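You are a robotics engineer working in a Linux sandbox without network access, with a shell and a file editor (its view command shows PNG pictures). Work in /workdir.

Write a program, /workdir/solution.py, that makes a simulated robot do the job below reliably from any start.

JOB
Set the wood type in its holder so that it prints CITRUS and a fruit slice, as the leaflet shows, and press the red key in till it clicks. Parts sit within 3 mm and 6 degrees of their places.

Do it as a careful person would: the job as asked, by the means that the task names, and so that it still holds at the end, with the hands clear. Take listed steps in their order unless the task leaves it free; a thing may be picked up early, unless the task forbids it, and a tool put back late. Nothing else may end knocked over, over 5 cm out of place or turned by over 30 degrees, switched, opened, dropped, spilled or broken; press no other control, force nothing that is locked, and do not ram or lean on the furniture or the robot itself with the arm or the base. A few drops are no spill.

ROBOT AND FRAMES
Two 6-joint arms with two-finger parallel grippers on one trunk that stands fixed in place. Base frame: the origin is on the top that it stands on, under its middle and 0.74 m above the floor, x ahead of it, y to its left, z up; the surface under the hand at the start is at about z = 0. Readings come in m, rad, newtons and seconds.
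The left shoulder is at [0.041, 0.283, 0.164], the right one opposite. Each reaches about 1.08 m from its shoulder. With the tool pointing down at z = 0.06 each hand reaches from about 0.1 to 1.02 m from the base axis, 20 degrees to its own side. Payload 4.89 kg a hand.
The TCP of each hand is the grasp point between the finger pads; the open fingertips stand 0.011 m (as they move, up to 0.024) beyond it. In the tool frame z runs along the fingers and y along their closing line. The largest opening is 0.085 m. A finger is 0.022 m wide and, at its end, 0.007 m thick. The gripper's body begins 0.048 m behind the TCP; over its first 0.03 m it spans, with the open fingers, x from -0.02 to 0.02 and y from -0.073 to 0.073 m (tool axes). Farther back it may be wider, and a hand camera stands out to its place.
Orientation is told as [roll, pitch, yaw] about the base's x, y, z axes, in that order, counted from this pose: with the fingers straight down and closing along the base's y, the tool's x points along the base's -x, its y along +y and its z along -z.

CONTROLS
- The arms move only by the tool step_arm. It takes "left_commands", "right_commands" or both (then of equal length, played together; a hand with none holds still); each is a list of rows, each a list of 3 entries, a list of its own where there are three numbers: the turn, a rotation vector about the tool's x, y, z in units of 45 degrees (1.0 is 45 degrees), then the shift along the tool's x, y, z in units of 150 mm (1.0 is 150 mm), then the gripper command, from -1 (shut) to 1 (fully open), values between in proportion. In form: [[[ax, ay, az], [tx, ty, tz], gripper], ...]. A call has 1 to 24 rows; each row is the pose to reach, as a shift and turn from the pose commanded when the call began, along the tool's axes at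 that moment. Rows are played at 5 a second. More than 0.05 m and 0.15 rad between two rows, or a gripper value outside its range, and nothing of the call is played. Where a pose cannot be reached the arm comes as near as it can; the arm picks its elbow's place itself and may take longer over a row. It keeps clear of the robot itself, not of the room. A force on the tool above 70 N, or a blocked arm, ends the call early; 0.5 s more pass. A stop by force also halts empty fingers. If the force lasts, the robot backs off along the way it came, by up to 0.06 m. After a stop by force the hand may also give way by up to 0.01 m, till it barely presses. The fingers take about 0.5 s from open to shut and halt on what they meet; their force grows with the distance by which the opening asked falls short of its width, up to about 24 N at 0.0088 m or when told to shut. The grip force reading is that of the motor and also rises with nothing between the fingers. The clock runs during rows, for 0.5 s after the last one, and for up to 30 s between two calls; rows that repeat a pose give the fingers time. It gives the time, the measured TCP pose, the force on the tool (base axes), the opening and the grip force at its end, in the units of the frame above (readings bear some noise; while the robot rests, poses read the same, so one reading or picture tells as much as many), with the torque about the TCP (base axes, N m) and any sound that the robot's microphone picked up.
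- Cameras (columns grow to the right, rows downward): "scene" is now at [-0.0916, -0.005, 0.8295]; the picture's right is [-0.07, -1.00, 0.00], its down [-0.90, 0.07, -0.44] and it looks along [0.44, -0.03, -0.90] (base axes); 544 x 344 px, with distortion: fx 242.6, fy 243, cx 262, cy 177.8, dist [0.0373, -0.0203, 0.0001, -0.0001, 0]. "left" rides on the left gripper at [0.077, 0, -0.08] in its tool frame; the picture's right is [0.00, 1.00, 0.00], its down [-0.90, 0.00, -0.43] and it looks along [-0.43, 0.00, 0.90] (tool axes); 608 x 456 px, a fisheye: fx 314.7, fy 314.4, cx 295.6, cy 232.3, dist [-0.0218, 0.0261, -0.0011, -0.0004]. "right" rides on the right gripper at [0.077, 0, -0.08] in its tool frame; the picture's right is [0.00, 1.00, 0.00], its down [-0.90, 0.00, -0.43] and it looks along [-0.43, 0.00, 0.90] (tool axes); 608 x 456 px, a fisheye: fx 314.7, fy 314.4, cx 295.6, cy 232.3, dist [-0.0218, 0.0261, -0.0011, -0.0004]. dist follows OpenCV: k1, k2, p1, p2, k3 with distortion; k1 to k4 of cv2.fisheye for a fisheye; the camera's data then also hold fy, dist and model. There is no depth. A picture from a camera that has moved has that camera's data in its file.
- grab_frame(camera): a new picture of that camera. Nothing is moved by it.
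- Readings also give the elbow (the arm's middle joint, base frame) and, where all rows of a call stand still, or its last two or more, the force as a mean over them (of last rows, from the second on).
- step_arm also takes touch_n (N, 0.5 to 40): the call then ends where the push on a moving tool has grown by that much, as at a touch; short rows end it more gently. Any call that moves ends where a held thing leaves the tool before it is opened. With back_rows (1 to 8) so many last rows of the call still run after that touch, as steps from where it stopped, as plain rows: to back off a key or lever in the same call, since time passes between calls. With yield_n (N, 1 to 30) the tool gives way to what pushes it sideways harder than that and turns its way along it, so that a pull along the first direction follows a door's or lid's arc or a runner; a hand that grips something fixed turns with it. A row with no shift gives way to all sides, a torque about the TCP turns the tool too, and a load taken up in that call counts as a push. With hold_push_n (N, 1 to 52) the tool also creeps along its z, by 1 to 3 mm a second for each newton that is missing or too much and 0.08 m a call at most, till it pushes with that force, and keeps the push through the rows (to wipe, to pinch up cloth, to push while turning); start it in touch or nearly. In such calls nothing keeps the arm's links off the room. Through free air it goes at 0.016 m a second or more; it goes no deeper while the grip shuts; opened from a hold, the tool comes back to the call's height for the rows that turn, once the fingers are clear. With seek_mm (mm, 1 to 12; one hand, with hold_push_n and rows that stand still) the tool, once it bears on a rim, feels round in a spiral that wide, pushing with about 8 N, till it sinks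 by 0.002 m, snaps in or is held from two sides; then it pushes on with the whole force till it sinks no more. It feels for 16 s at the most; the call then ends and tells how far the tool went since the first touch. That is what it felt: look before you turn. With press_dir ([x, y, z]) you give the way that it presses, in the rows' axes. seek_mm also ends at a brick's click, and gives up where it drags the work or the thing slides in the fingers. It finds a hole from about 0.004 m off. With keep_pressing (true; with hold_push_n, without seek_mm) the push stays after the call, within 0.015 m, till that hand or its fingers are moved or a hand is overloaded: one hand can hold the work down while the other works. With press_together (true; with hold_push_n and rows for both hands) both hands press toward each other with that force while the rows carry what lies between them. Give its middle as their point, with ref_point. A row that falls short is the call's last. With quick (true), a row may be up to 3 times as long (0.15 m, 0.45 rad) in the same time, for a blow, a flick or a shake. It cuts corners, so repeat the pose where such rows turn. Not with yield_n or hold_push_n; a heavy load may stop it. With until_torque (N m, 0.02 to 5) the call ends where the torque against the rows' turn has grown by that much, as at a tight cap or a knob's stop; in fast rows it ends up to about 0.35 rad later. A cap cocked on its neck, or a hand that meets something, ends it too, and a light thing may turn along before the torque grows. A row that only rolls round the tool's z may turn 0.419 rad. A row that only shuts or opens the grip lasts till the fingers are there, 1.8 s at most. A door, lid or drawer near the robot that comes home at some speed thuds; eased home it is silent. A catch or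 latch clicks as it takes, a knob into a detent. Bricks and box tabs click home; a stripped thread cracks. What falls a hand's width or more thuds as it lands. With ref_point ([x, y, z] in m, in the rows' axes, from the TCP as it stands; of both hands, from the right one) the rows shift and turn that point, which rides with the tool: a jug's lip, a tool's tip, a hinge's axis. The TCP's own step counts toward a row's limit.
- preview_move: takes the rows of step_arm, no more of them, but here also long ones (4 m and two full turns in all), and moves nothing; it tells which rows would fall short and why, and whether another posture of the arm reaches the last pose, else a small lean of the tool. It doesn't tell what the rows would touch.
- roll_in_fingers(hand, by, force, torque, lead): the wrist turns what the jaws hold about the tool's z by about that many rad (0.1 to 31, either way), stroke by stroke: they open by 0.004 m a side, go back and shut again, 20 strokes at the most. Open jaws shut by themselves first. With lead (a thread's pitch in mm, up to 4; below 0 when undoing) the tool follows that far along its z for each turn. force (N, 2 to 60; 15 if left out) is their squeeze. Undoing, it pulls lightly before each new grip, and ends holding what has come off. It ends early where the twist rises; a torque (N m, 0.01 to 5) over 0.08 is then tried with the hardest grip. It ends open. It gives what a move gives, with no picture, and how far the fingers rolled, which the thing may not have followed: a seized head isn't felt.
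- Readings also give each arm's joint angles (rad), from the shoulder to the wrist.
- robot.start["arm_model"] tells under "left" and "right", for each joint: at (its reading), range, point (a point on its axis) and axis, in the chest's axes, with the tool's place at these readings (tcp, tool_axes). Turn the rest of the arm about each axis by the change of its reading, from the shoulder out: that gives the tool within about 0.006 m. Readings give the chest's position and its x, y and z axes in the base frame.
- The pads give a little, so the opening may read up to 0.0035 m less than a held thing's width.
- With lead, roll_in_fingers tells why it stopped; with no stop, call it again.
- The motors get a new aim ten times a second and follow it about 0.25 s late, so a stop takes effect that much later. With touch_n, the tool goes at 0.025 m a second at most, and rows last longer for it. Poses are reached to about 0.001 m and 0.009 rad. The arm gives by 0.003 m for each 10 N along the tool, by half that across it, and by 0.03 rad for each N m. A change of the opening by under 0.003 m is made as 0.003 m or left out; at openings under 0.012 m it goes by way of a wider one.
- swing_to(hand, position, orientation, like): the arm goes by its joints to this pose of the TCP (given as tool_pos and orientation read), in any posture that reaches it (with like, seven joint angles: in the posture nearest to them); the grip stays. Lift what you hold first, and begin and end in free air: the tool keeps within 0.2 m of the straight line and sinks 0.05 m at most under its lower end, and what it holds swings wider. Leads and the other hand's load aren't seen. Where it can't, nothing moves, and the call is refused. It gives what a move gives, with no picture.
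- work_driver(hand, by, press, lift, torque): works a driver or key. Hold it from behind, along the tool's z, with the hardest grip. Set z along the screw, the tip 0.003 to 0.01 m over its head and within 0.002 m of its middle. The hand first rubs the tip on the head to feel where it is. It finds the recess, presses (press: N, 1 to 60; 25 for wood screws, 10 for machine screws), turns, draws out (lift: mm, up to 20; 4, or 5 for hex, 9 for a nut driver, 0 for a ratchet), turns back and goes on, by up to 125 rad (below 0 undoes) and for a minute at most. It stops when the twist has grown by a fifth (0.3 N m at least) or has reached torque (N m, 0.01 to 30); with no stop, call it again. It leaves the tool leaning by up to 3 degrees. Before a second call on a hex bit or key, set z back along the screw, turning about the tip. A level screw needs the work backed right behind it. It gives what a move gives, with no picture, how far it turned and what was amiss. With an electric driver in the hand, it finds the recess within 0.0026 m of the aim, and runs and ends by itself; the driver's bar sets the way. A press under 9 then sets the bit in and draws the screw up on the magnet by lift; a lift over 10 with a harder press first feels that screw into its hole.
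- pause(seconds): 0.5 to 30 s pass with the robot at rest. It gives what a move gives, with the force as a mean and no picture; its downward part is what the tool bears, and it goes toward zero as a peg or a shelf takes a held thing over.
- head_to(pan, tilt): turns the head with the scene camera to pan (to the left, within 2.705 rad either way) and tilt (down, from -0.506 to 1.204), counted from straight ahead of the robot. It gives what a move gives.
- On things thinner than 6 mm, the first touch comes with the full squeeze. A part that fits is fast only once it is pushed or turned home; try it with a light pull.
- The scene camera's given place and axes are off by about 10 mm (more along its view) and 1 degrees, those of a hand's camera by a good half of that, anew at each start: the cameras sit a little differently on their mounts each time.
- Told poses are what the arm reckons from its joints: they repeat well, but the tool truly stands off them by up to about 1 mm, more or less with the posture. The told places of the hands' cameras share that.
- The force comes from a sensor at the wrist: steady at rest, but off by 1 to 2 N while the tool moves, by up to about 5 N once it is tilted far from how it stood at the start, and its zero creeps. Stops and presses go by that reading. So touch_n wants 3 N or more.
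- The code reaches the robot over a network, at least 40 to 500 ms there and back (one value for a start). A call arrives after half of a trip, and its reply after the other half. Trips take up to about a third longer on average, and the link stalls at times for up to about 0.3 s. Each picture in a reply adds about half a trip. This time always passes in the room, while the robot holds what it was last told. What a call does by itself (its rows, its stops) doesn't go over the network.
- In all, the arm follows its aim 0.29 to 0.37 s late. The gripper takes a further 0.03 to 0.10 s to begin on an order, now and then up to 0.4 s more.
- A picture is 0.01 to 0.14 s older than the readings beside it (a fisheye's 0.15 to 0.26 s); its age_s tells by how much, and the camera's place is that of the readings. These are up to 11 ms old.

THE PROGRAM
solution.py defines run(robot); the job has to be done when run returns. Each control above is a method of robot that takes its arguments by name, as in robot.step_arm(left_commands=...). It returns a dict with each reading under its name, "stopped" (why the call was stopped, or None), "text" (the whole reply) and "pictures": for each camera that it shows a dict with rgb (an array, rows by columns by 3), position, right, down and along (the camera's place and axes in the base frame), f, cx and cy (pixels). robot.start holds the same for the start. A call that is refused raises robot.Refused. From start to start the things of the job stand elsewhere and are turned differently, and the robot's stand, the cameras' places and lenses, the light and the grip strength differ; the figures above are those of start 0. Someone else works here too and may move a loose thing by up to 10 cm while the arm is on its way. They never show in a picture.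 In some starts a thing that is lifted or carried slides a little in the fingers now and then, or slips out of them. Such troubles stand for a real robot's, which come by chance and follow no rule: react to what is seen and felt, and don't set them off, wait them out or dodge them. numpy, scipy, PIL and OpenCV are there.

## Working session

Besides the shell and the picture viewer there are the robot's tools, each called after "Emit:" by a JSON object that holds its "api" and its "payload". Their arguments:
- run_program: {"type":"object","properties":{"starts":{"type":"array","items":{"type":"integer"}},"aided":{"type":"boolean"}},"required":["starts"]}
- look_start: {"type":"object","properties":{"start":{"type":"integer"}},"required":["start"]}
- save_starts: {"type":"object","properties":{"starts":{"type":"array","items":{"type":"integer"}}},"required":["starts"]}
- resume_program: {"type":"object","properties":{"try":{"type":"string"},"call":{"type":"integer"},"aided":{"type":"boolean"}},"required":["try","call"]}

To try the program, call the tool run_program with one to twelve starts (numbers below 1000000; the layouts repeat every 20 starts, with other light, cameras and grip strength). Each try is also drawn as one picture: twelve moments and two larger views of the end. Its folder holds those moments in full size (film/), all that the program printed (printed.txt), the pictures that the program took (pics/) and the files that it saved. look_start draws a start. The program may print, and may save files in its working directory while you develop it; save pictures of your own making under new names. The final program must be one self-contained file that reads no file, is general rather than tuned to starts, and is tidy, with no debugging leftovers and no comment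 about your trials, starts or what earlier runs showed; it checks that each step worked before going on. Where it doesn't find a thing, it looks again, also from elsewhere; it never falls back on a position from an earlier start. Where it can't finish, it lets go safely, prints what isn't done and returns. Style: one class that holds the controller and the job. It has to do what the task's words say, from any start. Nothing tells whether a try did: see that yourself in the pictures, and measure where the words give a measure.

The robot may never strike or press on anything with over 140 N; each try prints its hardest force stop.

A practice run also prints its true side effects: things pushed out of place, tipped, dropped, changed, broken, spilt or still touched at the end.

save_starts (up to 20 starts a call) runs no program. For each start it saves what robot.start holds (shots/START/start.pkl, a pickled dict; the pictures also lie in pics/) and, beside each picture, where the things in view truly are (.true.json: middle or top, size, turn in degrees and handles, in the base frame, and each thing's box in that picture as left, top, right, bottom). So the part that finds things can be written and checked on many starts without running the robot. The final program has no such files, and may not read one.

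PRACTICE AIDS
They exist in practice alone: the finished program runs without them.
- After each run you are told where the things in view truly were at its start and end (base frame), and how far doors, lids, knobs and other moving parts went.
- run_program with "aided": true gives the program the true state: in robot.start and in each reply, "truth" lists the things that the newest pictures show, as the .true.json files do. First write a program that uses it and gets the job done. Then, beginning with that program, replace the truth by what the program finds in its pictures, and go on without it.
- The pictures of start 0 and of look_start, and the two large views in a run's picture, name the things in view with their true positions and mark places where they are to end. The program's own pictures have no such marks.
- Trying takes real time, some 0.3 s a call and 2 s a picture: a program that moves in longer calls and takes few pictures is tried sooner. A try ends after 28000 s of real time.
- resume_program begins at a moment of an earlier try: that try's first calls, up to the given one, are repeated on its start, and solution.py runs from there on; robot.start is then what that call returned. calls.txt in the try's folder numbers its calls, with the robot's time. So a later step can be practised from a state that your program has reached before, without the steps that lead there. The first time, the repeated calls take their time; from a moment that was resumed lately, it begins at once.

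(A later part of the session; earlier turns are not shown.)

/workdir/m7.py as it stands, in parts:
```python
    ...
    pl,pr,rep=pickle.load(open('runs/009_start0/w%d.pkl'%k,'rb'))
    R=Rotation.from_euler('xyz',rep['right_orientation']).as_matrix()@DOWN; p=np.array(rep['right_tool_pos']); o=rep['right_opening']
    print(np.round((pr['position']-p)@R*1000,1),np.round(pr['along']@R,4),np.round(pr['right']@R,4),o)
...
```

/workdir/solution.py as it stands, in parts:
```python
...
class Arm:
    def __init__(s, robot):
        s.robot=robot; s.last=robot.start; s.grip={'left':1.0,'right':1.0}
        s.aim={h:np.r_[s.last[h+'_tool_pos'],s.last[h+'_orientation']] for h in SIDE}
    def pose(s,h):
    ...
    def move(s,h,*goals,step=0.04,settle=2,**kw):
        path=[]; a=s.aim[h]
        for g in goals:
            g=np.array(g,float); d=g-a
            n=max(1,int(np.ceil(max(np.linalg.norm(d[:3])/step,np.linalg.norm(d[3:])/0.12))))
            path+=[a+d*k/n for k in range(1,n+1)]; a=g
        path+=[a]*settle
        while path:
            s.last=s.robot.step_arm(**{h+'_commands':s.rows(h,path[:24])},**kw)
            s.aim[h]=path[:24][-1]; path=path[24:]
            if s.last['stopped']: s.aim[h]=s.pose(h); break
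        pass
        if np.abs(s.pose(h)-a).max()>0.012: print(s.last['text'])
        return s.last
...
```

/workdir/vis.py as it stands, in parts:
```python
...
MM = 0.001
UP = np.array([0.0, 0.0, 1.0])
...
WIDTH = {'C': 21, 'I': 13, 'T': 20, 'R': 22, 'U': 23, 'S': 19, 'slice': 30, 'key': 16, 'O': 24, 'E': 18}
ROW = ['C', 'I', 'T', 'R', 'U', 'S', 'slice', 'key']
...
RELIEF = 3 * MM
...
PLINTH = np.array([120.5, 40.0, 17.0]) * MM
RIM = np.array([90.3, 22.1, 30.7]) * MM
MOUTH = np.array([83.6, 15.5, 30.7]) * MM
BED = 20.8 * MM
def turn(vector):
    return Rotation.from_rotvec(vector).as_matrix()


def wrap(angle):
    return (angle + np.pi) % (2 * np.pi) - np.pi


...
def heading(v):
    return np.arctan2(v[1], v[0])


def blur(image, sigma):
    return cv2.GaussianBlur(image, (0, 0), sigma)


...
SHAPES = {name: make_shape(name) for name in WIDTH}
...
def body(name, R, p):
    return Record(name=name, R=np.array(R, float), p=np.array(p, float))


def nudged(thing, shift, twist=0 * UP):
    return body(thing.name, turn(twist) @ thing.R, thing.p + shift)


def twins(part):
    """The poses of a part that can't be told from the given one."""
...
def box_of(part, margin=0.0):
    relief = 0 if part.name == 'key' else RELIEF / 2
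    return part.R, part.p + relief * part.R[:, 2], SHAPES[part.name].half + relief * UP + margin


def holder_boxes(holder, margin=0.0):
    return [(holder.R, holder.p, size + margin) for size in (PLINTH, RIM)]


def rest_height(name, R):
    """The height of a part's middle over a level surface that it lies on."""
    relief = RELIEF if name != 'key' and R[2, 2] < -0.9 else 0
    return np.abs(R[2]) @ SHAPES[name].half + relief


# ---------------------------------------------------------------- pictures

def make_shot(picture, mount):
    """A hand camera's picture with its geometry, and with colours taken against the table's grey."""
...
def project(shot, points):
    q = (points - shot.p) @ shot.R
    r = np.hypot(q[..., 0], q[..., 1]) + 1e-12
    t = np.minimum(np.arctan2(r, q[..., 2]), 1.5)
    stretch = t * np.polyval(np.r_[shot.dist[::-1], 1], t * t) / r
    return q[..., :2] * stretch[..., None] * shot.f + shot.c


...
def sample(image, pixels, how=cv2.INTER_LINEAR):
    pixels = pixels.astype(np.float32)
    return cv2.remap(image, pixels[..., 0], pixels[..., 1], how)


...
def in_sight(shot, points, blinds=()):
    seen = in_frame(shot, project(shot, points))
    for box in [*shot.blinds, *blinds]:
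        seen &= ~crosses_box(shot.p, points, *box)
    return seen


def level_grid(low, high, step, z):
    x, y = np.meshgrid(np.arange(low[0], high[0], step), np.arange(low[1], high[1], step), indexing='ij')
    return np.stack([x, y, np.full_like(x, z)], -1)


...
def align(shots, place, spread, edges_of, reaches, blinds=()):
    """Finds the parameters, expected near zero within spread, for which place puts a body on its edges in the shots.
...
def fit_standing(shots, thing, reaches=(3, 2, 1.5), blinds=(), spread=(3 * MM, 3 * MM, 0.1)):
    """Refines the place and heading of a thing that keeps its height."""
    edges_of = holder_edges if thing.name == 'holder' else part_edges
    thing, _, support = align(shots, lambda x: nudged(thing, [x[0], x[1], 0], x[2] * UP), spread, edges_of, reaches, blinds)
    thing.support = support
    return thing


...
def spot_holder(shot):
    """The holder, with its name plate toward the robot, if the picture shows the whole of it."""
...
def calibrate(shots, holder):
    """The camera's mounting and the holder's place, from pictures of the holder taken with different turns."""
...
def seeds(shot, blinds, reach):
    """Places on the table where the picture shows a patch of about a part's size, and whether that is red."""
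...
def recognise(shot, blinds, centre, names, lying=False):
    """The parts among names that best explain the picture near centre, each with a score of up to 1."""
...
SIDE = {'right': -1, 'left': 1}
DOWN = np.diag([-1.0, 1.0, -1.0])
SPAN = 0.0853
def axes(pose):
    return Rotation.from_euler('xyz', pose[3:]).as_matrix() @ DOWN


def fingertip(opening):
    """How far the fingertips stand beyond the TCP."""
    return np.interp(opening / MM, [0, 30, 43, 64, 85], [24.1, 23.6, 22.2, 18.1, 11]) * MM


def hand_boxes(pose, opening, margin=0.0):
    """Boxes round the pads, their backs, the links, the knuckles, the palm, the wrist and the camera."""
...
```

```bash
cd /workdir; cat > ctl.py <<'E'


def raised(pose, by):
    return pose + [0, 0, by, 0, 0, 0]


def carried(pose, part, goal):
    """Where a hand that holds part at pose has to be for the part to be at goal."""
    R = goal.R @ part.R.T
    return np.r_[goal.p + R @ (pose[:3] - part.p), Rotation.from_matrix(R @ axes(pose) @ DOWN).as_euler('xyz')]


def grasp_pose(tips, yaw, pitch, width):
    """The pose that has the middle of the fingertips at tips, once they have closed on width."""
    pose = np.r_[tips, 0, pitch, yaw]
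    pose[:3] -= fingertip(width) * axes(pose)[:, 2]
    return pose


def tops(box):
    """Points on the highest face of a box."""
    R, p, half = box
    k = np.abs(R[2]).argmax()
    spans = [[np.sign(R[2, i]) * half[i]] if i == k else np.linspace(-half[i], half[i], int(half[i] / (1.5 * MM)) + 2)
             for i in range(3)]
    return np.stack(np.meshgrid(*spans), -1).reshape(-1, 3) @ R.T + p


def distance(points, box):
    R, p, half = box
    beyond = np.abs((points - p) @ R) - half
    return (np.linalg.norm(np.maximum(beyond, 0), axis=1) + np.minimum(beyond.max(1), 0)).min(initial=1.0)


# ---------------------------------------------------------------- the job

TRAVEL_Z = 0.088
CLEAR_Z = 0.40
GRIP_HEIGHT = 11.5 * MM
TIP_FROM, TIP_TO = np.radians([-35, 55])
SURVEYS = [
    [(0.39, 0.24, 0, 0), (0.39, 0.02, 0, 0), (0.39, -0.22, 0, 0), (0.22, -0.2, 0.25, 0), (0.22, 0, 0.25, 0),
     (0.24, 0.19, 0.25, 0)],
    [(0.35, 0.32, 0, -0.6), (0.38, 0.13, 0, 0), (0.38, -0.1, 0, 0), (0.36, -0.28, 0, 0.6), (0.2, -0.22, 0.3, 1.2),
     (0.16, -0.06, 0.3, 0.5), (0.2, 0.1, 0.3, -1.0)],
]


class Stuck(Exception):
    """The job can't go on."""


class TypeSetter:
    """Works with one hand at a time, while the other arm is swung out of the way."""

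    def __init__(self, robot):
        self.robot, self.reply = robot, robot.start
        self.bases = {hand: np.array(robot.start['arm_model'][hand]['point'][0][:2]) for hand in SIDE}
        self.aims = {hand: np.r_[self.reply[hand + '_tool_pos'], self.reply[hand + '_orientation']] for hand in SIDE}
        self.openings = dict.fromkeys(SIDE, SPAN)
        self.hand, self.mounts = 'right', {}
        self.holder, self.held, self.loose, self.placed = None, None, [], {}
        self.floor = level_grid((-0.1, -0.65), (0.7, 0.65), 5 * MM, 0)
        self.bare = np.zeros(self.floor.shape[:2], bool)

    # ------------------------------------------------------------ moving

    @property
    def aim(self):
        return self.aims[self.hand]

    @property
    def pose(self):
        pose = np.r_[self.reply[self.hand + '_tool_pos'], self.reply[self.hand + '_orientation']]
        pose[5] = self.aim[5] + wrap(pose[5] - self.aim[5])
        return pose

    @property
    def opening(self):
        return self.reply[self.hand + '_opening']

    def unwound(self, pose):
        """The pose, with its yaw counted so that the wrist stays within its range."""
        wrist = (pose[:3] - 0.242 * axes(pose)[:, 2])[:2] - self.bases[self.hand]
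        middle = heading(wrist) + SIDE[self.hand] * np.arcsin(min(1, 0.134 / np.linalg.norm(wrist)))
        return np.r_[pose[:5], middle + wrap(pose[5] - middle)]

    def rows(self, poses):
        here, grip = axes(self.aim), 2 * self.openings[self.hand] / SPAN - 1
        return {self.hand + '_commands': [
            [(Rotation.from_matrix(here.T @ axes(pose)).as_rotvec() / (np.pi / 4)).tolist(),
             (here.T @ (pose[:3] - self.aim[:3]) / 0.15).tolist(), float(grip)] for pose in poses]}

    def path(self, goals, step, twist):
        poses = [self.aim]
        for goal in goals:
            start, way = poses[-1], goal - poses[-1]
            count = int(np.ceil(max(np.linalg.norm(way[:3]) / step, np.linalg.norm(way[3:]) / twist, 1)))
            poses += [start + way * k / count for k in range(1, count + 1)]
        return poses[1:]

    def move(self, *goals, step=0.035, rest=2, **options):
        """Goes through the goals on straight lines. Tells whether nothing stopped the hand."""
        poses = self.path(goals, step, 0.12)
        poses += poses[-1:] * rest
        for first in range(0, len(poses), 24):
            self.reply = self.robot.step_arm(**self.rows(poses[first:first + 24]), **options)
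            self.aims[self.hand] = poses[first:first + 24][-1]
            if self.reply['stopped']:
                self.aims[self.hand] = self.pose
                return False
        miss = self.pose - self.aim
        if not options and rest:
            self.aims[self.hand] = self.aim + miss * (1 if np.abs(miss[:3]).max() > 3 * MM else 0.25)
        return True

    def route(self, start, goal):
        """The way from start to goal that passes over everything on the table."""
        goal, height = self.unwound(goal), max(start[2], goal[2], TRAVEL_Z)
        stops = [np.r_[pose[:2], height, pose[3:]] for pose in (start, goal) if pose[2] < height - MM]
        return stops + [goal]

    def travel(self, goal):
        return self.move(*self.route(self.aim, goal)) and np.linalg.norm(self.pose[:3] - goal[:3]) < 8 * MM

    def reaches(self, *goals):
        stops = [self.aim]
        for goal in goals:
            stops += self.route(stops[-1], goal)
        poses = self.path(stops[1:], 1.0, 1.5)
        return len(poses) <= 24 and 'every row is in reach' in self.robot.preview_move(**self.rows(poses))['text']

    def grip(self, opening):
        self.openings[self.hand] = opening
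        self.move(self.aim, rest=2)

    def swing(self, angles):
        """Swings the raised arm round its base, outward from straight ahead."""
        side, base = SIDE[self.hand], self.bases[self.hand]
        poses = [np.r_[base + (turn(side * angle * UP) @ [0.42, -side * 0.134, 0])[:2], CLEAR_Z, 0, 0, side * angle]
                 for angle in angles]
        if not self.move(np.r_[self.aim[:2], CLEAR_Z, self.aim[3:]], *poses, step=0.045, rest=0):
            raise Stuck(f'the {self.hand} arm met something while it was raised')

    def park(self):
        self.swing(np.linspace(0, 2.5, 11))

    def change_hands(self):
        self.travel(self.over_holder(0, 0.2))
        self.park()
        self.hand = 'left' if self.hand == 'right' else 'right'
        self.swing(np.linspace(2.5, 0, 11))
        self.move(self.over_holder(0, CLEAR_Z), rest=0)
        if self.hand not in self.mounts:
            self.find_holder()
        self.travel(self.over_holder(0, TRAVEL_Z))

    def over_holder(self, yaw, z):
        return np.r_[self.holder.p[:2], z, 0, 0, yaw]

    # ------------------------------------------------------------ looking

    def look(self):
        picture = self.robot.grab_frame(camera=self.hand)['pictures'][self.hand]
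        shot = make_shot(picture, self.mounts.get(self.hand, np.zeros(6)))
        shot.blinds = hand_boxes(self.pose, self.opening, MM if self.hand in self.mounts else 5 * MM)[:7]
        return shot

    def find_holder(self):
        """Finds the holder, and from it how this hand's camera sits on its mount."""
        self.openings[self.hand] = SPAN
        for x, y in ((0.33, 0), (0.3, -0.1), (0.3, 0.1), (0.38, 0), (0.24, 0)):
            self.travel(np.array([x, y, 0.2, 0, 0.25, 0]))
            shots = [self.look()]
            holder = spot_holder(shots[0])
            if holder is None:
                continue
            self.holder = body('holder', holder.R, holder.p * [1, 1, 0])
            for yaw in SIDE[self.hand] * np.array([0, 0.8, 1.57, -0.6, -1.57]):
                self.travel(self.over_holder(yaw, 0.1))
                shots.append(self.look())
            mount, holder = calibrate(shots, self.holder)
            if holder.support > 0.8:
                self.mounts[self.hand], self.holder = mount, holder
                return
        raise Stuck('the holder was not found')

    def fixtures(self, margin):
        return holder_boxes(self.holder, margin) + [box_of(part, margin) for part in self.placed.values()]

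    def note(self, shot, reach=0.22):
        """Remembers the bare table and the loose parts that a picture shows."""
        blinds = self.fixtures(1.5 * MM) + ([box_of(self.in_hand(), 3 * MM)] if self.held else [])
        shot.blinds += blinds[len(self.placed) + 2:]
        near = np.linalg.norm(self.floor[..., :2] - shot.p[:2], axis=-1) < 1.3 * shot.p[2]
        bare = (sample(blur(shot.table, 1), project(shot, self.floor)) > 0.7) & in_sight(shot, self.floor, blinds) & near
        patches = ndimage.label(ndimage.binary_erosion(bare))[0]
        large = (np.bincount(patches.ravel()) > 150)[patches] & (patches > 0)
        self.bare |= ndimage.binary_dilation(large)
        seen = []
        for centre, red in seeds(shot, blinds, min(reach, 1.6 * shot.p[2])):
            fits = recognise(shot, blinds, centre, ['key'] if red else [name for name in WIDTH if name != 'key'])
            if fits and fits[0].score > (0.92 if red else 0.85) and fits[0].support > 0.68:
                part = fits[0]
                part.merit = part.score + 0.2 * part.support - 0.5 * np.linalg.norm(part.p - shot.p)
                self.remember(part)
                seen.append(part)
        return seen

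    def remember(self, part):
        there = [other for other in self.loose if np.linalg.norm((other.p - part.p)[:2]) < 15 * MM]
        if all(other.merit < part.merit + 0.03 for other in there):
            self.forget(part)
            self.loose.append(part)

    def forget(self, part):
        self.loose = [other for other in self.loose if np.linalg.norm((other.p - part.p)[:2]) >= 15 * MM]

    def known(self, name):
        return max((part for part in self.loose if part.name == name), key=lambda part: part.merit, default=None)

    def survey(self, stops, wanted=None):
        self.openings[self.hand] = SPAN
        side = SIDE[self.hand]
        for x, y, pitch, yaw in stops:
            pose = np.array([x, side * y, 0.2, 0, pitch, side * yaw])
            if self.reaches(pose) and self.travel(pose):
                self.note(self.look())
            if self.known(wanted):
                break
        self.travel(self.over_holder(0, 0.2))

    def locate(self, name):
        for stops in (SURVEYS[1], SURVEYS[0]):
            if not self.known(name):
                self.survey(stops, name)
        if not self.known(name):
            raise Stuck(f'the {name} was not found')
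        return self.known(name)

    def in_hand(self):
        R = axes(self.pose)
        return body(self.held.name, R @ self.held.R, self.pose[:3] + R @ self.held.p)

    def hold(self, part):
        R = axes(self.pose)
        self.held = body(part.name, R.T @ part.R, R.T @ (part.p - self.pose[:3]))

    def check_hold(self, shot):
        """Measures how the held part sits between the pads. Tells whether it is there."""
        R, part = axes(self.pose), self.in_hand()
        fits = [align([shot], lambda x: nudged(part, R @ x[:3], R @ x[3:]), [3 * MM, 0.7 * MM, 3 * MM, 0.01, 0.1, 0.01],
                      part_edges, reaches) for reaches in ((3, 2, 1.5), (9, 6, 4, 2, 1.5))]
        fit, x, support = max(fits, key=lambda fit: fit[2])
        if support < 0.5:
            return False
        self.hold(fit)
        return True

    # ------------------------------------------------------------ planning

    def obstacles(self, without=None):
        """Points on the tops of all things. Whatever isn't known to be low is taken to rise as a leaflet does."""
        known = self.bare.copy()
        for thing, half in [(self.holder, PLINTH)] + [(part, SHAPES[part.name].half + RELIEF) for part in self.loose]:
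            known |= (np.abs((self.floor + thing.p[2] * UP - thing.p) @ thing.R) < half + 15 * MM).all(-1)
        inward = ndimage.distance_transform_edt(~known) * 5 * MM
        strange = (inward > 0) & (inward < 0.1) & (self.floor[..., 0] > 0.14)
        heights = np.minimum(2.75 * inward[strange], np.where(self.floor[strange][:, 0] > 0.36, 0.27, 0.03))
        others = [box_of(part) for part in self.loose if without is None or np.linalg.norm(part.p - without.p) > 15 * MM]
        return np.concatenate([self.floor[strange] + heights[:, None] * UP] + [tops(box) for box in self.fixtures(0) + others])

    @staticmethod
    def room(points, pose, opening):
        """By how much the hand keeps more than its due distance from the points."""
        points = points[np.linalg.norm(points[:, :2] - pose[:2], axis=1) < 0.14 + 0.25 * abs(pose[4])]
        return min(distance(points, box) - due * MM
                   for box, due in zip(hand_boxes(pose, opening), (0.6, 0.6, 0.6, 0.6, 4, 4, 8, 8, 8, 10)))

    def slot(self, name):
        """A part's place in the holder. The row's play is shared out between its two ends."""
        x = MOUTH[0] - (1.2 + sum(WIDTH[other] for other in ROW[:ROW.index(name)]) + WIDTH[name] / 2) * MM
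        return body(name, self.holder.R, self.holder.p + self.holder.R @ [x, 0, BED + SHAPES[name].half[2]])

    def grasps(self, part):
        """The ways to take a part: to set it, to tip it a quarter turn toward face up, or only to move it."""
        half = SHAPES[part.name].half
        for twin, k, sign in itertools.product(twins(part), range(3), (-1, 1)):
            if abs(twin.R[2, k]) > 0.2:
                continue
            width, yaw = 2 * half[k], heading(sign * twin.R[:, k]) - np.pi / 2
            ahead = turn(yaw * UP)[:, 0]
            foot = twin.p - rest_height(twin.name, twin.R) * UP
            if twin.R[2, 2] > 0.9 and k == 1:
                tips = foot + GRIP_HEIGHT * UP - max(0, 13 * MM - half[0]) * twin.R[:, 0]
                yield Record(use='set', cost=0, part=twin, width=width, pose=grasp_pose(tips, yaw, 0, width))
            if k < 2 and (twin.R[:, 2] @ ahead < -0.9 or twin.R[2, 2] < -0.9 and twin.name != 'key'):
                tipped = turn(np.pi / 2 * np.cross(UP, ahead)) @ twin.R
                depths = np.array([rest_height(twin.name, R) for R in (twin.R, tipped)])
                need = 2.5 * MM + 11 * MM * np.abs(np.sin([TIP_FROM, TIP_TO])) - depths
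                tips = twin.p + need[0] * UP - need[1] * ahead
                yield Record(use='tip', cost=1, part=twin, width=width, pose=grasp_pose(tips, yaw, TIP_FROM, width))
            for pitch in (0, 0.3, -0.3, 0.6) if np.allclose(twin.R, part.R) else ():
                tips = foot + max(twin.p[2] - foot[2] - 3 * MM, 3 * MM + 11 * MM * abs(np.sin(pitch))) * UP
                yield Record(use='move', cost=2 + 2 * abs(pitch), part=twin, width=width,
                             pose=grasp_pose(tips, yaw, pitch, width))

    def spots(self, grasp, points):
        """Free places for a held part, turned so that it is easy to take from there, the best first."""
        side, part = SIDE[self.hand], grasp.part
        yaw = -side * np.pi / 2
        R = turn((yaw - grasp.pose[5]) * UP) @ part.R
        if grasp.use == 'tip':
            R = turn(np.pi / 2 * np.array([side, 0, 0])) @ R
        elif abs(part.R[2, 2]) < 0.9:
            R = turn((-yaw - heading(part.R[:, 2])) * UP) @ part.R
        elif part.R[2, 2] > 0 and abs(grasp.pose[4]) > 0.1:
            R = turn(wrap(yaw * np.sign(grasp.pose[4]) - grasp.pose[5]) * UP) @ part.R
        places = level_grid((0.14, -0.2), (0.4, 0.201), 0.02, rest_height(part.name, R)).reshape(-1, 3)
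        found = []
        for place in places[np.argsort(np.linalg.norm(places[:, :2] - [0.32, 0], axis=1))]:
            if np.linalg.norm(points[:, :2] - place[:2], axis=1).min() < 0.038:
                continue
            goal = body(part.name, R, place)
            poses = [carried(grasp.pose, part, goal)]
            if R[2, 2] < 0.9:
                poses += [grasp_pose(place, yaw, pitch, 0.03) for pitch in (TIP_FROM, TIP_TO)]
            if min(self.room(points, pose, grasp.width + 14 * MM) for pose in poses) > 3 * MM:
                found.append(goal)
                yield goal
            if len(found) == 8:
                return

    def plan(self, part):
        """The best grasp that this hand has room and reach for, with the part's next place."""
        points, grasps = self.obstacles(part), []
        for grasp in self.grasps(part):
            grasp.pose = self.unwound(grasp.pose)
            for spare in (14, 10, 7, 4.5):
                grasp.opening = grasp.width + spare * MM
                room = self.room(points, grasp.pose, grasp.opening)
                if room > 0:
                    grasp.cost += 0.05 * abs(grasp.pose[5] - self.aim[5]) + (12 / spare) ** 2 / 3 - 50 * min(room, 0.005)
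                    grasps.append(grasp)
                    break
        for grasp in sorted(grasps, key=lambda grasp: grasp.cost):
            if not self.reaches(grasp.pose):
                continue
            for grasp.goal in [self.slot(part.name)] if grasp.use == 'set' else self.spots(grasp, points):
                if self.reaches(grasp.pose, carried(grasp.pose, grasp.part, grasp.goal)):
                    return grasp
        return None

    # ------------------------------------------------------------ handling

    def approach(self, name):
        """Hovers over a part where it was seen a moment ago, and gives the grasp to take it with."""
        part, changed = self.locate(name), False
        for _ in range(8):
            grasp = self.plan(part)
            if grasp is None and np.linalg.norm(self.aim[:2] - self.holder.p[:2]) > 0.01:
                self.travel(self.over_holder(0, TRAVEL_Z))
                continue
            if grasp is None and not changed:
                self.change_hands()
                changed = True
                continue
            if grasp is None:
                break
            self.openings[self.hand] = grasp.opening
            self.travel(np.r_[grasp.pose[:2], TRAVEL_Z, grasp.pose[3:]])
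            self.forget(part)
            seen = [other for other in self.note(self.look(), 0.15) if other.name == name]
            for twin in twins(seen[0]) if seen else ():
                if np.linalg.norm(twin.p - grasp.part.p) < 5 * MM and np.trace(twin.R.T @ grasp.part.R) > 2.99:
                    grasp.pose, grasp.part = self.unwound(carried(grasp.pose, grasp.part, twin)), twin
                    return grasp
            part = self.locate(name)
        raise Stuck(f'neither hand can get at the {name}')

    def pick_up(self, grasp):
        top = tops(box_of(grasp.part))[:, 2].max()
        tips = grasp.pose[2] - fingertip(grasp.opening) * np.cos(grasp.pose[4]) - 11 * MM * abs(np.sin(grasp.pose[4]))
        above = raised(grasp.pose, top + 5 * MM - tips)
        if self.move(above, step=0.02, rest=1) and self.move(grasp.pose, step=0.005, rest=1, touch_n=5):
            self.grip(0)
            if -4.5 * MM < self.opening - grasp.width < 1.5 * MM:
                self.forget(grasp.part)
                self.hold(grasp.part)
                self.held.p -= self.held.p[1] * np.eye(3)[1]
                self.move(np.r_[self.aim[:2], TRAVEL_Z, self.aim[3:]], step=0.015)
                if self.holds() and self.check_hold(self.look()):
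                    return True
        self.let_go(grasp.opening)
        return False

    def holds(self):
        if self.opening < 8 * MM:
            self.held = None
        return self.held is not None

    def let_go(self, opening):
        self.grip(max(opening, 0.02))
        self.held = None
        self.move(np.r_[self.aim[:2], max(self.aim[2], TRAVEL_Z), self.aim[3:]], step=0.015)

    def bring(self, goal, **options):
        """Moves the held part to goal, without leaning the fingers sideways."""
        pose = self.unwound(carried(self.pose, self.in_hand(), goal))
        pose[3] = 0
        return self.move(pose, **options) and self.holds()

    def put_down(self, grasp):
        goal = grasp.goal
        hover = carried(self.pose, self.in_hand(), goal)
        if self.travel(np.r_[hover[:2], TRAVEL_Z, hover[3:]]) and self.holds():
            self.check_hold(self.look())
            if self.bring(nudged(goal, 8 * MM * UP), step=0.02, rest=1):
                self.bring(nudged(goal, -3 * MM * UP), step=0.002, touch_n=3)
        if self.held:
            goal.merit = 0
            self.loose.append(goal)
        self.let_go(grasp.width + 14 * MM)

    def sight_holder(self, shot):
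        """Takes the holder's place as it looks from here, which cancels the arm's own error."""
        blinds = self.fixtures(MM)[2:] + ([box_of(self.in_hand(), MM)] if self.held else [])
        holder = fit_standing([shot], self.holder, (3, 2, 1.5), blinds, (MM, MM, 0.005))
        if holder.support > 0.6:
            R = holder.R @ self.holder.R.T
            self.placed = {name: body(name, R @ part.R, holder.p + R @ (part.p - self.holder.p))
                           for name, part in self.placed.items()}
            self.holder = holder
        return holder.support > 0.6

    def line_up(self, goal, across):
        """Edges the held part toward goal until it is in line with the holder's mouth."""
        for _ in range(5):
            miss = carried(self.pose, self.in_hand(), goal) - self.pose
            miss[3:] = wrap(miss[3:])
            if abs(miss[:3] @ across) < 0.25 * MM and np.abs(miss[:3]).max() < 0.7 * MM and abs(miss[5]) < 0.008:
                break
            self.move(self.aim + miss * [0.7, 0.7, 0.7, 0, 0, 0.7], rest=1)

    def insert(self, name):
        """Lowers the held part into the holder a little to the left of its place, and slides it up to the row."""
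        along, across = self.holder.R[:, 0], self.holder.R[:, 1]
        aside = -(1.0 if name == 'key' else 3.0) * MM * along
        hover = carried(self.pose, self.in_hand(), nudged(self.slot(name), aside))
        if not (self.travel(np.r_[hover[:2], TRAVEL_Z, 0, hover[4:]]) and self.holds()):
            return False
        shot = self.look()
        self.check_hold(shot)
        self.sight_holder(shot)
        depth = RIM[2] - BED
        self.bring(nudged(self.slot(name), aside + (depth + 3 * MM) * UP), step=0.01)
        shot = self.look()
        self.check_hold(shot)
        self.sight_holder(shot)
        for shift in (0, 0, 0.5, -0.5, 1, -1):
            self.line_up(nudged(self.slot(name), aside + (depth + 3 * MM) * UP + shift * MM * across), across)
            start = self.aim
            self.move(raised(self.aim, self.slot(name).p[2] + 1.5 * MM - self.in_hand().p[2]), step=0.002, touch_n=4)
            if self.in_hand().p[2] < self.slot(name).p[2] + 5 * MM:
                break
            self.move(start, step=0.005)
        else:
            return False
        slide = (self.slot(name).p - self.in_hand().p) @ along * along
        if name != 'key':
            self.move(self.aim + np.r_[slide, 0, 0, 0], step=0.002, touch_n=6)
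        self.move(raised(self.aim, -4 * MM), step=0.002, touch_n=3)
        self.placed[name] = self.in_hand()
        self.let_go(0.04)
        return True

    def set_part(self, name):
        for _ in range(8):
            grasp = self.approach(name)
            if not self.pick_up(grasp):
                continue
            if grasp.use != 'set':
                self.put_down(grasp)
            elif self.insert(name):
                self.look()
                return
            elif self.held:
                raise Stuck(f'the {name} does not go in')
        raise Stuck(f'the {name} could not be set')

    def press_key(self):
        key = self.placed['key']
        self.grip(0)
        tips = key.p + 10 * MM * UP - 5 * MM * self.holder.R[:, 0]
        pose = self.unwound(grasp_pose(tips, self.aim[5], 0, 0))
        self.move(raised(pose, 6 * MM), step=0.02)
        self.move(raised(pose, -4 * MM), step=0.002, touch_n=4)
        for force in (10, 20, 30, 40, 50):
            self.move(self.aim, rest=6, hold_push_n=force)
            self.aims[self.hand] = self.pose
            if 'click' in self.reply['text']:
                break
        self.move(np.r_[self.aim[:2], TRAVEL_Z, self.aim[3:]], step=0.015)

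    def work(self):
        for self.hand in ('left', 'right'):
            self.swing([0])
        self.hand = 'left'
        self.park()
        self.hand = 'right'
        self.find_holder()
        self.survey(SURVEYS[0])
        for name in ROW:
            self.set_part(name)
        self.press_key()
        self.openings[self.hand] = SPAN
        self.travel(self.over_holder(0, 0.1))
        self.look()
        self.travel(self.over_holder(0, 0.25))


def run(robot):
    TypeSetter(robot).work()
E
cat > dev.py <<'E'


# ================= practice logging only
import pickle, time, traceback, functools
LOG = open('log.txt', 'w')
def log(*a): print(*a, file=LOG, flush=True)
def r1(v, k=1000, n=1): return np.round(np.array(v) * k, n).tolist()
def desc(x):
    if isinstance(x, Record) and hasattr(x, 'use'):
        return '%s %s pose %s %s open %.0f' % (x.use, desc(x.part), r1(x.pose[:3]), r1(x.pose[3:], 57.3, 0), x.opening * 1000)
    if isinstance(x, Record) and hasattr(x, 'name'):
        return '%s@%s/%s' % (x.name, r1(x.p), r1(Rotation.from_matrix(x.R).as_euler('xyz'), 57.3)) + ''.join(' %s%.2f' % (k[:2], getattr(x, k)) for k in ('score', 'support') if hasattr(x, k))
    if isinstance(x, Record): return 'shot'
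    if isinstance(x, np.ndarray): return str(r1(x[:3]) + r1(x[3:], 57.3, 0))
    if isinstance(x, list): return '[' + '; '.join(map(desc, x)) + ']'
    return str(x)
class Spy:
    def __init__(s, robot): s.r = robot; s.start = robot.start; s.Refused = robot.Refused; s.n = 0; s.pics = 0
    def __getattr__(s, k):
        def call(**kw):
            out = getattr(s.r, k)(**kw); s.n += 1
            if k == 'step_arm':
                h = 'left' if 'left_commands' in kw else 'right'
                opt = {a: b for a, b in kw.items() if 'commands' not in a}
                extra = {a: b for a, b in out.items() if not a.startswith(('left', 'right', 'chest', 'head')) and a not in ('clock', 'text', 'pictures', 'stopped')}
                log('      #%d t%.1f %s n%d %s %s o%.1f F%s T%s' % (s.n, out['clock'], h[0], len(kw[h + '_commands']), r1(out[h + '_tool_pos']), r1(out[h + '_orientation'], 57.3), out[h + '_opening'] * 1000, r1(out[h + '_wrist_force'], 1), r1(out[h + '_wrist_torque'], 1, 2)), opt or '', out['stopped'] or '', extra or '')
                if 'hold_push_n' in kw: log(out['text'][:300].replace('\n', ' | '), '...', out['text'][-200:].replace('\n', ' | '))
            if k == 'preview_move' and 'every row is in' not in out['text']: log('      preview:', out['text'][:160].replace('\n', ' | '))
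            if k == 'grab_frame': s.pic = out['pictures'][kw['camera']]; s.pics += 1
            return out
        return call
def trace(name, after=None):
    f = getattr(TypeSetter, name)
    def g(self, *a, **k):
        t = time.process_time()
        if not after: log('>', name, *map(desc, a))
        out = f(self, *a, **k)
        log('<', name, desc(out), after(self) if after else '', 'cpu%.1f' % (time.process_time() - t))
        return out
    setattr(TypeSetter, name, g)
def saved(self):
    state = {k: v for k, v in vars(self).items() if k not in ('robot', 'floor')}
    state['reply'] = {k: v for k, v in self.reply.items() if k != 'pictures'}
    pickle.dump((self.robot.pic, state), open('s%03d.pkl' % self.robot.n, 'wb'))
    return 's%03d' % self.robot.n
trace('look', saved)
trace('note', lambda s: '')
trace('find_holder', lambda s: desc(s.holder) + str(r1(s.mounts[s.hand])))
trace('check_hold', lambda s: desc(s.held))
trace('sight_holder', lambda s: desc(s.holder))
trace('line_up', lambda s: 'rel ' + str(r1((s.in_hand().p - s.slot(s.held.name).p) @ s.holder.R, n=2)) + str(r1(Rotation.from_matrix(s.holder.R.T @ s.in_hand().R).as_rotvec(), 57.3)))
trace('plan', lambda s: '')
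for n in ('set_part', 'pick_up', 'put_down', 'insert', 'press_key', 'change_hands'): trace(n)
def run(robot):
    t = time.time(); job = TypeSetter(Spy(robot))
    try: job.work()
    except Exception: log(traceback.format_exc()); print(traceback.format_exc()[-400:])
    if job.holder: print('holder', r1(job.holder.p[:2]), r1(heading(job.holder.R[:, 0]), 57.3), 'real %.0f' % (time.time() - t))
E
cat > mk.sh <<'E'
cd /workdir; cat vis.py ctl.py > main.py; cat main.py dev.py > solution.py; python3 -m py_compile solution.py
E
sh mk.sh
```

```text
(no output)
```

Emit:
{"api": "run_program", "payload": {"starts": [0]}}

```text
start 0: the program ran to its end; ended at 384 s after 239 calls; force stops 0; side effects: none; picture: runs/010_start0/film.png
truly, at the start (base frame, m): letter c block middle [0.287, 0.096, 0.012], turned 159.0 degrees; letter i block middle [0.42, -0.209, 0.012], turned 40.0 degrees; letter t block middle [0.231, 0.115, 0.012], turned -38.0 degrees; letter r block middle [0.199, -0.053, 0.012], turned -125.0 degrees; letter u block middle [0.362, -0.194, 0.012], turned -86.0 degrees; letter s block middle [0.386, 0.022, 0.012], turned 147.0 degrees; fruit slice block middle [0.436, -0.045, 0.012], turned 94.0 degrees; locking key middle [0.402, -0.346, 0.008], turned 130.0 degrees; leaflet middle [0.59, -0.075, 0.133], turned -84.0 degrees; letter o block middle [0.313, 0.164, 0.012], turned -91.0 degrees; blue whole pan middle [0.398, -0.516, 0.006], turned -79.0 degrees; yellow whole pan middle [0.326, -0.439, 0.006], turned -94.0 degrees; letter e block middle [0.267, -0.33, 0.012], turned -93.0 degrees
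truly, at the end (base frame, m): 
truly, parts that move: white card box left front ear turns from 90 (shut) to 0 (open) degrees: -0 at the start, -0 to -0 on the way, -0 at the end; white card box front wall turns from 90 (shut) to 0 (open) degrees: -0 at the start, -0 to -0 on the way, -0 at the end; white card box left side turns from 90 (shut) to 0 (open) degrees: 0 at the start, 0 to 0 on the way, 0 at the end; white card box wall top turns from 90 (shut) to 0 (open) degrees: -0 at the start, -0 to -0 on the way, -0 at the end; white card box inner wall turns from 90 (shut) to 0 (open) degrees: -0 at the start, -0 to -0 on the way, -0 at the end; white card box right front ear turns from 90 (shut) to 0 (open) degrees: -0 at the start, -0 to -0 on the way, -0 at the end
solution.py:1065: UserWarning: Gimbal lock detected. Setting third angle to zero since it is not possible to uniquely determine all angles.
  log('<', name, desc(out), after(self) if after else '', 'cpu%.1f' % (time.process_time() - t))
solution.py:1063: UserWarning: Gimbal lock detected. Setting third angle to zero since it is not possible to uniquely determine all angles.
  if not after: log('>', name, *map(desc, a))
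holder [280.1, -78.2] -85.6 real 752
```

```bash
cd /workdir; wc runs/010_start0/log.txt; grep -n "" runs/010_start0/log.txt | sed -n 18,125p | cut -c1-230
```

```text
  354  5968 36661 runs/010_start0/log.txt
18:      #18 t42.5 r n19 [390.4, -240.2, 199.9] [0.1, 0.1, 0.0] o85.3 F[0.0, 0.1, 0.2] T[-0.02, 0.0, 0.0]   
19:< look shot s019 cpu0.0
20:< note [E@[267.3, -331.2, 10.0]/[0.0, 0.0, -92.5] sc0.96 su1.00; U@[360.9, -193.6, 10.0]/[0.0, 0.0, -85.8] sc0.96 su1.00; key@[402.1, -346.4, 8.0]/[-126.8, 90.0, 0.0] sc0.99 su1.00; I@[419.7, -208.2, 10.0]/[0.0, 0.0, 40.4] sc0.
21:      #21 t46.8 r n9 [390.1, -19.9, 199.7] [0.1, 0.1, 0.0] o85.3 F[0.4, -0.6, 0.2] T[0.1, 0.07, 0.02]   
22:< look shot s022 cpu0.0
23:< note [C@[284.9, 95.8, 10.0]/[0.0, 0.0, 159.5] sc0.96 su0.99; O@[311.3, 165.0, 10.0]/[0.0, 0.0, 89.4] sc0.96 su0.99; U@[362.3, -194.1, 10.0]/[0.0, 0.0, -86.1] sc0.95 su1.00; S@[384.8, 23.0, 10.0]/[0.0, 0.0, 147.7] sc0.95 su1.0
24:      #24 t51.1 r n9 [390.0, 220.3, 199.9] [0.0, 0.1, 0.0] o85.3 F[0.6, -0.5, 0.2] T[0.09, 0.06, 0.02]   
25:< look shot s025 cpu0.0
26:< note [C@[286.3, 94.6, 10.0]/[0.0, 0.0, 158.6] sc0.96 su1.00; O@[312.8, 163.6, 10.0]/[0.0, 0.0, 89.5] sc0.96 su1.00; S@[386.1, 21.9, 10.0]/[0.0, 0.0, 148.7] sc0.95 su1.00]  cpu0.5
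27:      #27 t54.7 r n7 [220.5, 199.8, 199.6] [-0.2, 14.3, 0.0] o85.3 F[-0.3, 0.2, -1.3] T[0.0, 0.0, 0.02]   
28:< look shot s028 cpu0.0
29:< note [T@[230.9, 115.2, 10.0]/[0.0, 0.0, -38.3] sc0.96 su1.00; O@[313.3, 164.8, 10.0]/[0.0, 0.0, 88.8] sc0.94 su0.98]  cpu0.4
30:      #30 t58.4 r n8 [220.2, 0.1, 199.7] [-0.2, 14.3, 0.0] o85.3 F[-0.6, 0.6, -0.7] T[-0.06, -0.06, 0.03]   
31:< look shot s031 cpu0.0
32:< note [R@[198.8, -52.5, 10.0]/[0.0, 0.0, -124.8] sc0.96 su0.97; T@[230.0, 116.1, 10.0]/[0.0, 0.0, -38.4] sc0.96 su0.96; S@[385.5, 24.1, 10.0]/[0.0, 0.0, 148.0] sc0.94 su0.99]  cpu0.4
33:      #33 t62.1 r n8 [239.9, -190.0, 199.9] [-0.2, 14.3, 0.0] o85.3 F[-0.7, 0.4, -0.8] T[-0.04, -0.05, 0.03]   
34:< look shot s034 cpu0.0
35:< note [R@[197.7, -51.5, 10.0]/[0.0, 0.0, -124.4] sc0.91 su0.99; E@[268.2, -329.8, 10.0]/[0.0, 0.0, -92.1] sc0.93 su1.00; U@[362.0, -192.1, 10.0]/[0.0, 0.0, -85.1] sc0.92 su1.00]  cpu0.5
36:      #35 t65.2 r n6 [279.3, -78.1, 200.4] [0.2, 0.2, 0.0] o85.3 F[0.4, -0.3, 0.0] T[0.05, 0.04, 0.0]   
37:> set_part C
38:< plan set C@[286.3, 94.6, 10.0]/[0.0, 0.0, 158.6] pose [288.6, 93.7, 35.1] [0.0, 0.0, -21.0] open 44  cpu0.1
39:      #38 t69.1 r n11 [288.8, 93.2, 88.0] [0.0, 0.1, -21.3] o43.9 F[0.1, 0.3, 0.3] T[-0.03, 0.01, 0.02]   
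40:< look shot s039 cpu0.0
41:< note [T@[230.3, 114.9, 10.0]/[0.0, 0.0, -38.2] sc0.96 su1.00; C@[286.6, 95.7, 10.0]/[0.0, 0.0, 159.1] sc0.97 su0.96; O@[313.1, 165.0, 10.0]/[0.0, 0.0, 89.7] sc0.95 su1.00]  cpu0.3
42:> pick_up set C@[286.6, 95.7, 10.0]/[0.0, 0.0, 159.1] pose [288.9, 94.8, 35.1] [0.0, 0.0, -21.0] open 44
43:      #40 t71.5 r n3 [289.2, 94.1, 50.1] [0.0, 0.1, -21.3] o43.5 F[0.2, 0.0, 0.2] T[0.01, 0.05, 0.03]   
44:      #41 t73.2 r n4 [289.2, 94.8, 34.8] [0.0, 0.1, -20.8] o43.5 F[0.0, 0.0, 0.1] T[0.0, 0.01, 0.02] {'touch_n': 5}  
45:      #42 t75.0 r n3 [289.2, 94.8, 34.9] [0.0, 0.1, -20.8] o29.9 F[0.3, 0.1, 0.6] T[0.0, 0.05, 0.02]   
46:      #43 t77.1 r n6 [289.1, 94.8, 88.0] [0.0, 0.1, -20.8] o29.9 F[0.1, -0.1, -0.5] T[0.03, 0.01, 0.01]   
47:< look shot s044 cpu0.0
48:< check_hold True C@[2.7, 0.1, 24.7]/[-180.0, 1.5, 0.1] cpu0.0
49:< pick_up True  cpu0.1
50:> insert C
51:      #45 t82.4 r n19 [285.1, -145.3, 88.7] [-0.1, -1.4, 94.3] o29.9 F[0.5, 0.4, -0.1] T[-0.07, 0.07, 0.01]   
52:< look shot s046 cpu0.0
53:< check_hold True C@[2.5, 0.2, 24.3]/[-179.9, 1.4, 0.0] cpu0.1
54:< sight_holder True holder@[279.3, -78.0, 0.0]/[0.0, 0.0, -85.7] su0.99 cpu0.0
55:      #47 t84.9 r n5 [284.1, -145.1, 68.7] [-0.1, -1.4, 94.3] o29.9 F[0.2, 0.0, 0.5] T[0.01, 0.02, 0.02]   
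56:< look shot s048 cpu0.0
57:< check_hold True C@[2.5, 0.1, 24.1]/[-179.9, 0.5, 0.0] cpu0.1
58:< sight_holder True holder@[279.4, -78.2, 0.0]/[0.0, 0.0, -85.7] su0.93 cpu0.0
59:      #49 t86.8 r n2 [284.3, -144.2, 67.7] [-0.1, -1.4, 94.3] o29.9 F[0.2, 0.3, 0.4] T[-0.04, 0.0, 0.01]   
60:< line_up None rel [-3.75, -0.13, 12.78][0.2, 0.9, -0.0] cpu0.0
61:      #50 t89.4 r n8 [284.4, -144.1, 56.7] [-0.1, -1.4, 94.3] o29.9 F[0.2, -0.1, 0.3] T[0.01, 0.01, 0.02] {'touch_n': 4}  
62:      #51 t91.1 r n4 [284.8, -148.2, 56.5] [-0.1, -1.4, 94.3] o29.9 F[0.3, 0.4, 0.0] T[-0.04, 0.06, 0.0] {'touch_n': 6}  
63:      #52 t92.4 r n4 [284.8, -148.1, 56.1] [-0.1, -1.4, 94.3] o29.9 F[0.5, 0.5, 0.5] T[-0.05, 0.08, 0.02] {'touch_n': 3} stopped in row 3 (right hand): the force on the tool changed by as much as was asked; the commanded pose n
64:      #53 t94.2 r n3 [284.8, -148.2, 56.1] [-0.1, -1.4, 94.3] o40.1 F[0.3, 0.3, 0.1] T[-0.05, 0.07, 0.02]   
65:      #54 t96.1 r n5 [285.1, -148.2, 88.8] [-0.1, -1.4, 94.3] o40.1 F[0.1, 0.2, -0.4] T[-0.03, 0.04, 0.01]   
66:< insert True  cpu0.2
67:< look shot s055 cpu0.0
68:< set_part None  cpu0.8
69:> set_part I
70:      preview: right hand would fall short: row 5, 6 (row 5: joint 6 at its end (1 is at the shoulder); short by 0.017 m and 1.222 rad; another posture of the arm reaches the 
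71:< plan set I@[419.7, -208.2, 10.0]/[0.0, 0.0, -139.7] pose [424.6, -203.9, 35.1] [0.0, 0.0, 40.0] open 44  cpu0.1
72:      #60 t100.9 r n10 [424.5, -204.0, 87.6] [0.2, -0.1, 40.4] o43.9 F[0.0, 0.3, -0.1] T[-0.04, 0.01, 0.01]   
73:< look shot s061 cpu0.0
74:< note [U@[361.0, -193.6, 10.0]/[0.0, 0.0, -86.0] sc0.94 su1.00; I@[420.1, -208.4, 10.0]/[0.0, 0.0, 40.3] sc0.94 su0.81]  cpu0.2
75:> pick_up set I@[420.1, -208.4, 10.0]/[0.0, 0.0, -139.7] pose [425.1, -204.2, 35.1] [0.0, 0.0, 40.0] open 44
76:      #62 t103.2 r n3 [424.8, -204.1, 50.1] [0.2, -0.1, 40.4] o43.9 F[0.1, 0.4, 0.5] T[-0.05, 0.02, 0.03]   
77:      #63 t104.9 r n4 [425.1, -204.1, 35.3] [-0.2, 0.2, 40.4] o43.9 F[0.5, 0.3, 0.4] T[-0.04, 0.08, 0.02] {'touch_n': 5}  
78:      #64 t106.7 r n3 [425.2, -204.1, 35.4] [-0.2, 0.2, 40.4] o29.9 F[0.5, 0.3, 0.1] T[-0.04, 0.07, 0.0]   
79:      #65 t108.8 r n6 [424.5, -204.1, 87.5] [-0.2, 0.2, 40.4] o29.9 F[0.2, 0.3, -0.2] T[-0.03, 0.04, 0.0]   
80:< look shot s066 cpu0.0
81:< check_hold True I@[6.2, 0.1, 24.8]/[179.9, 0.6, 0.1] cpu0.1
82:< pick_up True  cpu0.1
83:> insert I
84:      #67 t112.4 r n10 [282.7, -123.9, 87.8] [-0.1, -0.6, 94.2] o29.9 F[0.7, 0.1, 0.1] T[-0.01, 0.12, 0.02]   
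85:< look shot s068 cpu0.0
86:< check_hold True I@[6.3, 0.3, 24.5]/[179.9, -0.1, 0.2] cpu0.1
87:< sight_holder True holder@[279.4, -78.3, 0.0]/[0.0, 0.0, -85.7] su0.95 cpu0.0
88:      #69 t114.8 r n4 [283.1, -123.8, 68.7] [0.0, -0.1, 94.2] o29.9 F[0.3, 0.1, 0.7] T[-0.01, 0.04, 0.01]   
89:< look shot s070 cpu0.0
90:< check_hold False I@[6.3, 0.3, 24.5]/[179.9, -0.1, 0.2] cpu0.1
91:< sight_holder True holder@[279.6, -78.1, 0.0]/[0.0, 0.0, -85.7] su0.91 cpu0.0
92:< line_up None rel [-2.74, -0.27, 13.34][-0.1, 0.2, -0.3] cpu0.0
93:      #71 t117.9 r n8 [283.0, -123.6, 56.5] [0.0, -0.1, 94.2] o29.9 F[0.2, 0.1, 0.6] T[-0.01, 0.02, 0.01] {'touch_n': 4} stopped in row 8 (right hand): the force on the tool changed by as much as was asked; the commanded pose n
94:      #72 t119.6 r n4 [283.2, -126.7, 56.5] [0.0, -0.1, 94.2] o29.9 F[0.5, 0.5, 0.3] T[-0.06, 0.03, 0.0] {'touch_n': 6}  
95:      #73 t120.9 r n4 [283.2, -126.7, 56.4] [0.0, -0.1, 94.2] o29.9 F[0.2, 0.5, 0.7] T[-0.06, -0.01, 0.01] {'touch_n': 3} stopped in row 2 (right hand): the force on the tool changed by as much as was asked; the commanded pose 
96:      #74 t122.7 r n3 [283.1, -126.7, 56.4] [0.0, -0.1, 94.2] o40.1 F[0.4, 0.5, 0.3] T[-0.06, 0.06, 0.01]   
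97:      #75 t124.6 r n5 [282.9, -126.7, 87.9] [0.0, -0.1, 94.2] o40.1 F[0.2, 0.0, -0.6] T[0.02, 0.04, 0.01]   
98:< insert True  cpu0.3
99:< look shot s076 cpu0.0
100:< set_part None  cpu0.8
101:> set_part T
102:< plan set T@[230.3, 114.9, 10.0]/[0.0, 0.0, -38.2] pose [228.0, 116.7, 35.1] [0.0, 0.0, 142.0] open 44  cpu0.1
103:      #79 t128.8 r n10 [227.9, 117.2, 88.3] [0.1, -0.2, 141.8] o43.9 F[0.5, -0.5, 0.2] T[0.08, 0.07, 0.02]   
104:< look shot s080 cpu0.0
105:< note [R@[198.8, -54.2, 10.0]/[0.0, 0.0, -124.8] sc0.90 su0.98; T@[230.0, 115.2, 10.0]/[0.0, 0.0, -38.3] sc0.95 su1.00; O@[312.8, 165.4, 10.0]/[0.0, 0.0, 89.6] sc0.96 su0.98]  cpu0.4
106:> pick_up set T@[230.0, 115.2, 10.0]/[0.0, 0.0, -38.3] pose [227.7, 117.1, 35.1] [0.0, 0.0, 142.0] open 44
107:      #81 t131.3 r n3 [227.9, 117.1, 49.6] [0.1, -0.1, 141.7] o43.9 F[0.3, 0.0, 0.3] T[0.01, 0.03, 0.02]   
108:      #82 t133.0 r n4 [228.4, 117.4, 35.2] [0.1, -0.1, 141.7] o43.9 F[0.4, 0.1, 0.4] T[-0.01, 0.06, 0.02] {'touch_n': 5}  
109:      #83 t134.8 r n3 [228.5, 117.3, 35.4] [-0.1, 0.1, 141.7] o29.9 F[0.1, 0.1, 0.5] T[-0.02, 0.02, 0.02]   
110:      #84 t137.0 r n6 [228.5, 117.0, 87.3] [-0.1, 0.1, 141.7] o29.9 F[0.0, 0.2, 0.0] T[-0.02, 0.01, 0.02]   
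111:< look shot s085 cpu0.0
112:< check_hold True T@[2.5, 0.5, 24.5]/[179.8, -1.4, 0.0] cpu0.1
113:< pick_up True  cpu0.1
114:> insert T
115:      #86 t140.3 r n9 [282.0, -110.0, 87.8] [-0.3, 1.4, 94.5] o29.9 F[-0.1, 0.2, 0.0] T[-0.02, -0.01, 0.02]   
116:< look shot s087 cpu0.0
117:< check_hold True T@[3.2, 0.1, 24.1]/[179.8, -1.0, -0.0] cpu0.1
118:< sight_holder True holder@[279.6, -78.2, 0.0]/[0.0, 0.0, -85.7] su0.97 cpu0.0
119:      #88 t142.8 r n5 [281.9, -110.5, 67.9] [0.1, 0.8, 94.5] o29.9 F[0.3, 0.1, 0.6] T[0.0, 0.04, 0.0]   
120:< look shot s089 cpu0.0
121:< check_hold True T@[1.5, -0.0, 25.3]/[179.7, -2.5, 0.0] cpu0.1
122:< sight_holder True holder@[279.6, -78.1, 0.0]/[0.0, 0.0, -85.7] su0.89 cpu0.0
123:      #90 t144.8 r n2 [282.2, -110.1, 69.1] [0.1, 0.8, 94.0] o29.9 F[-0.1, 0.3, -0.1] T[-0.04, -0.02, 0.01]   
124:      #91 t146.2 r n2 [282.1, -110.2, 69.0] [0.2, 0.8, 94.0] o29.9 F[-0.2, 0.2, 0.0] T[-0.03, -0.02, 0.01]   
125:< line_up None rel [-4.35, 0.01, 12.97][-0.4, 1.7, -0.3] cpu0.0
```

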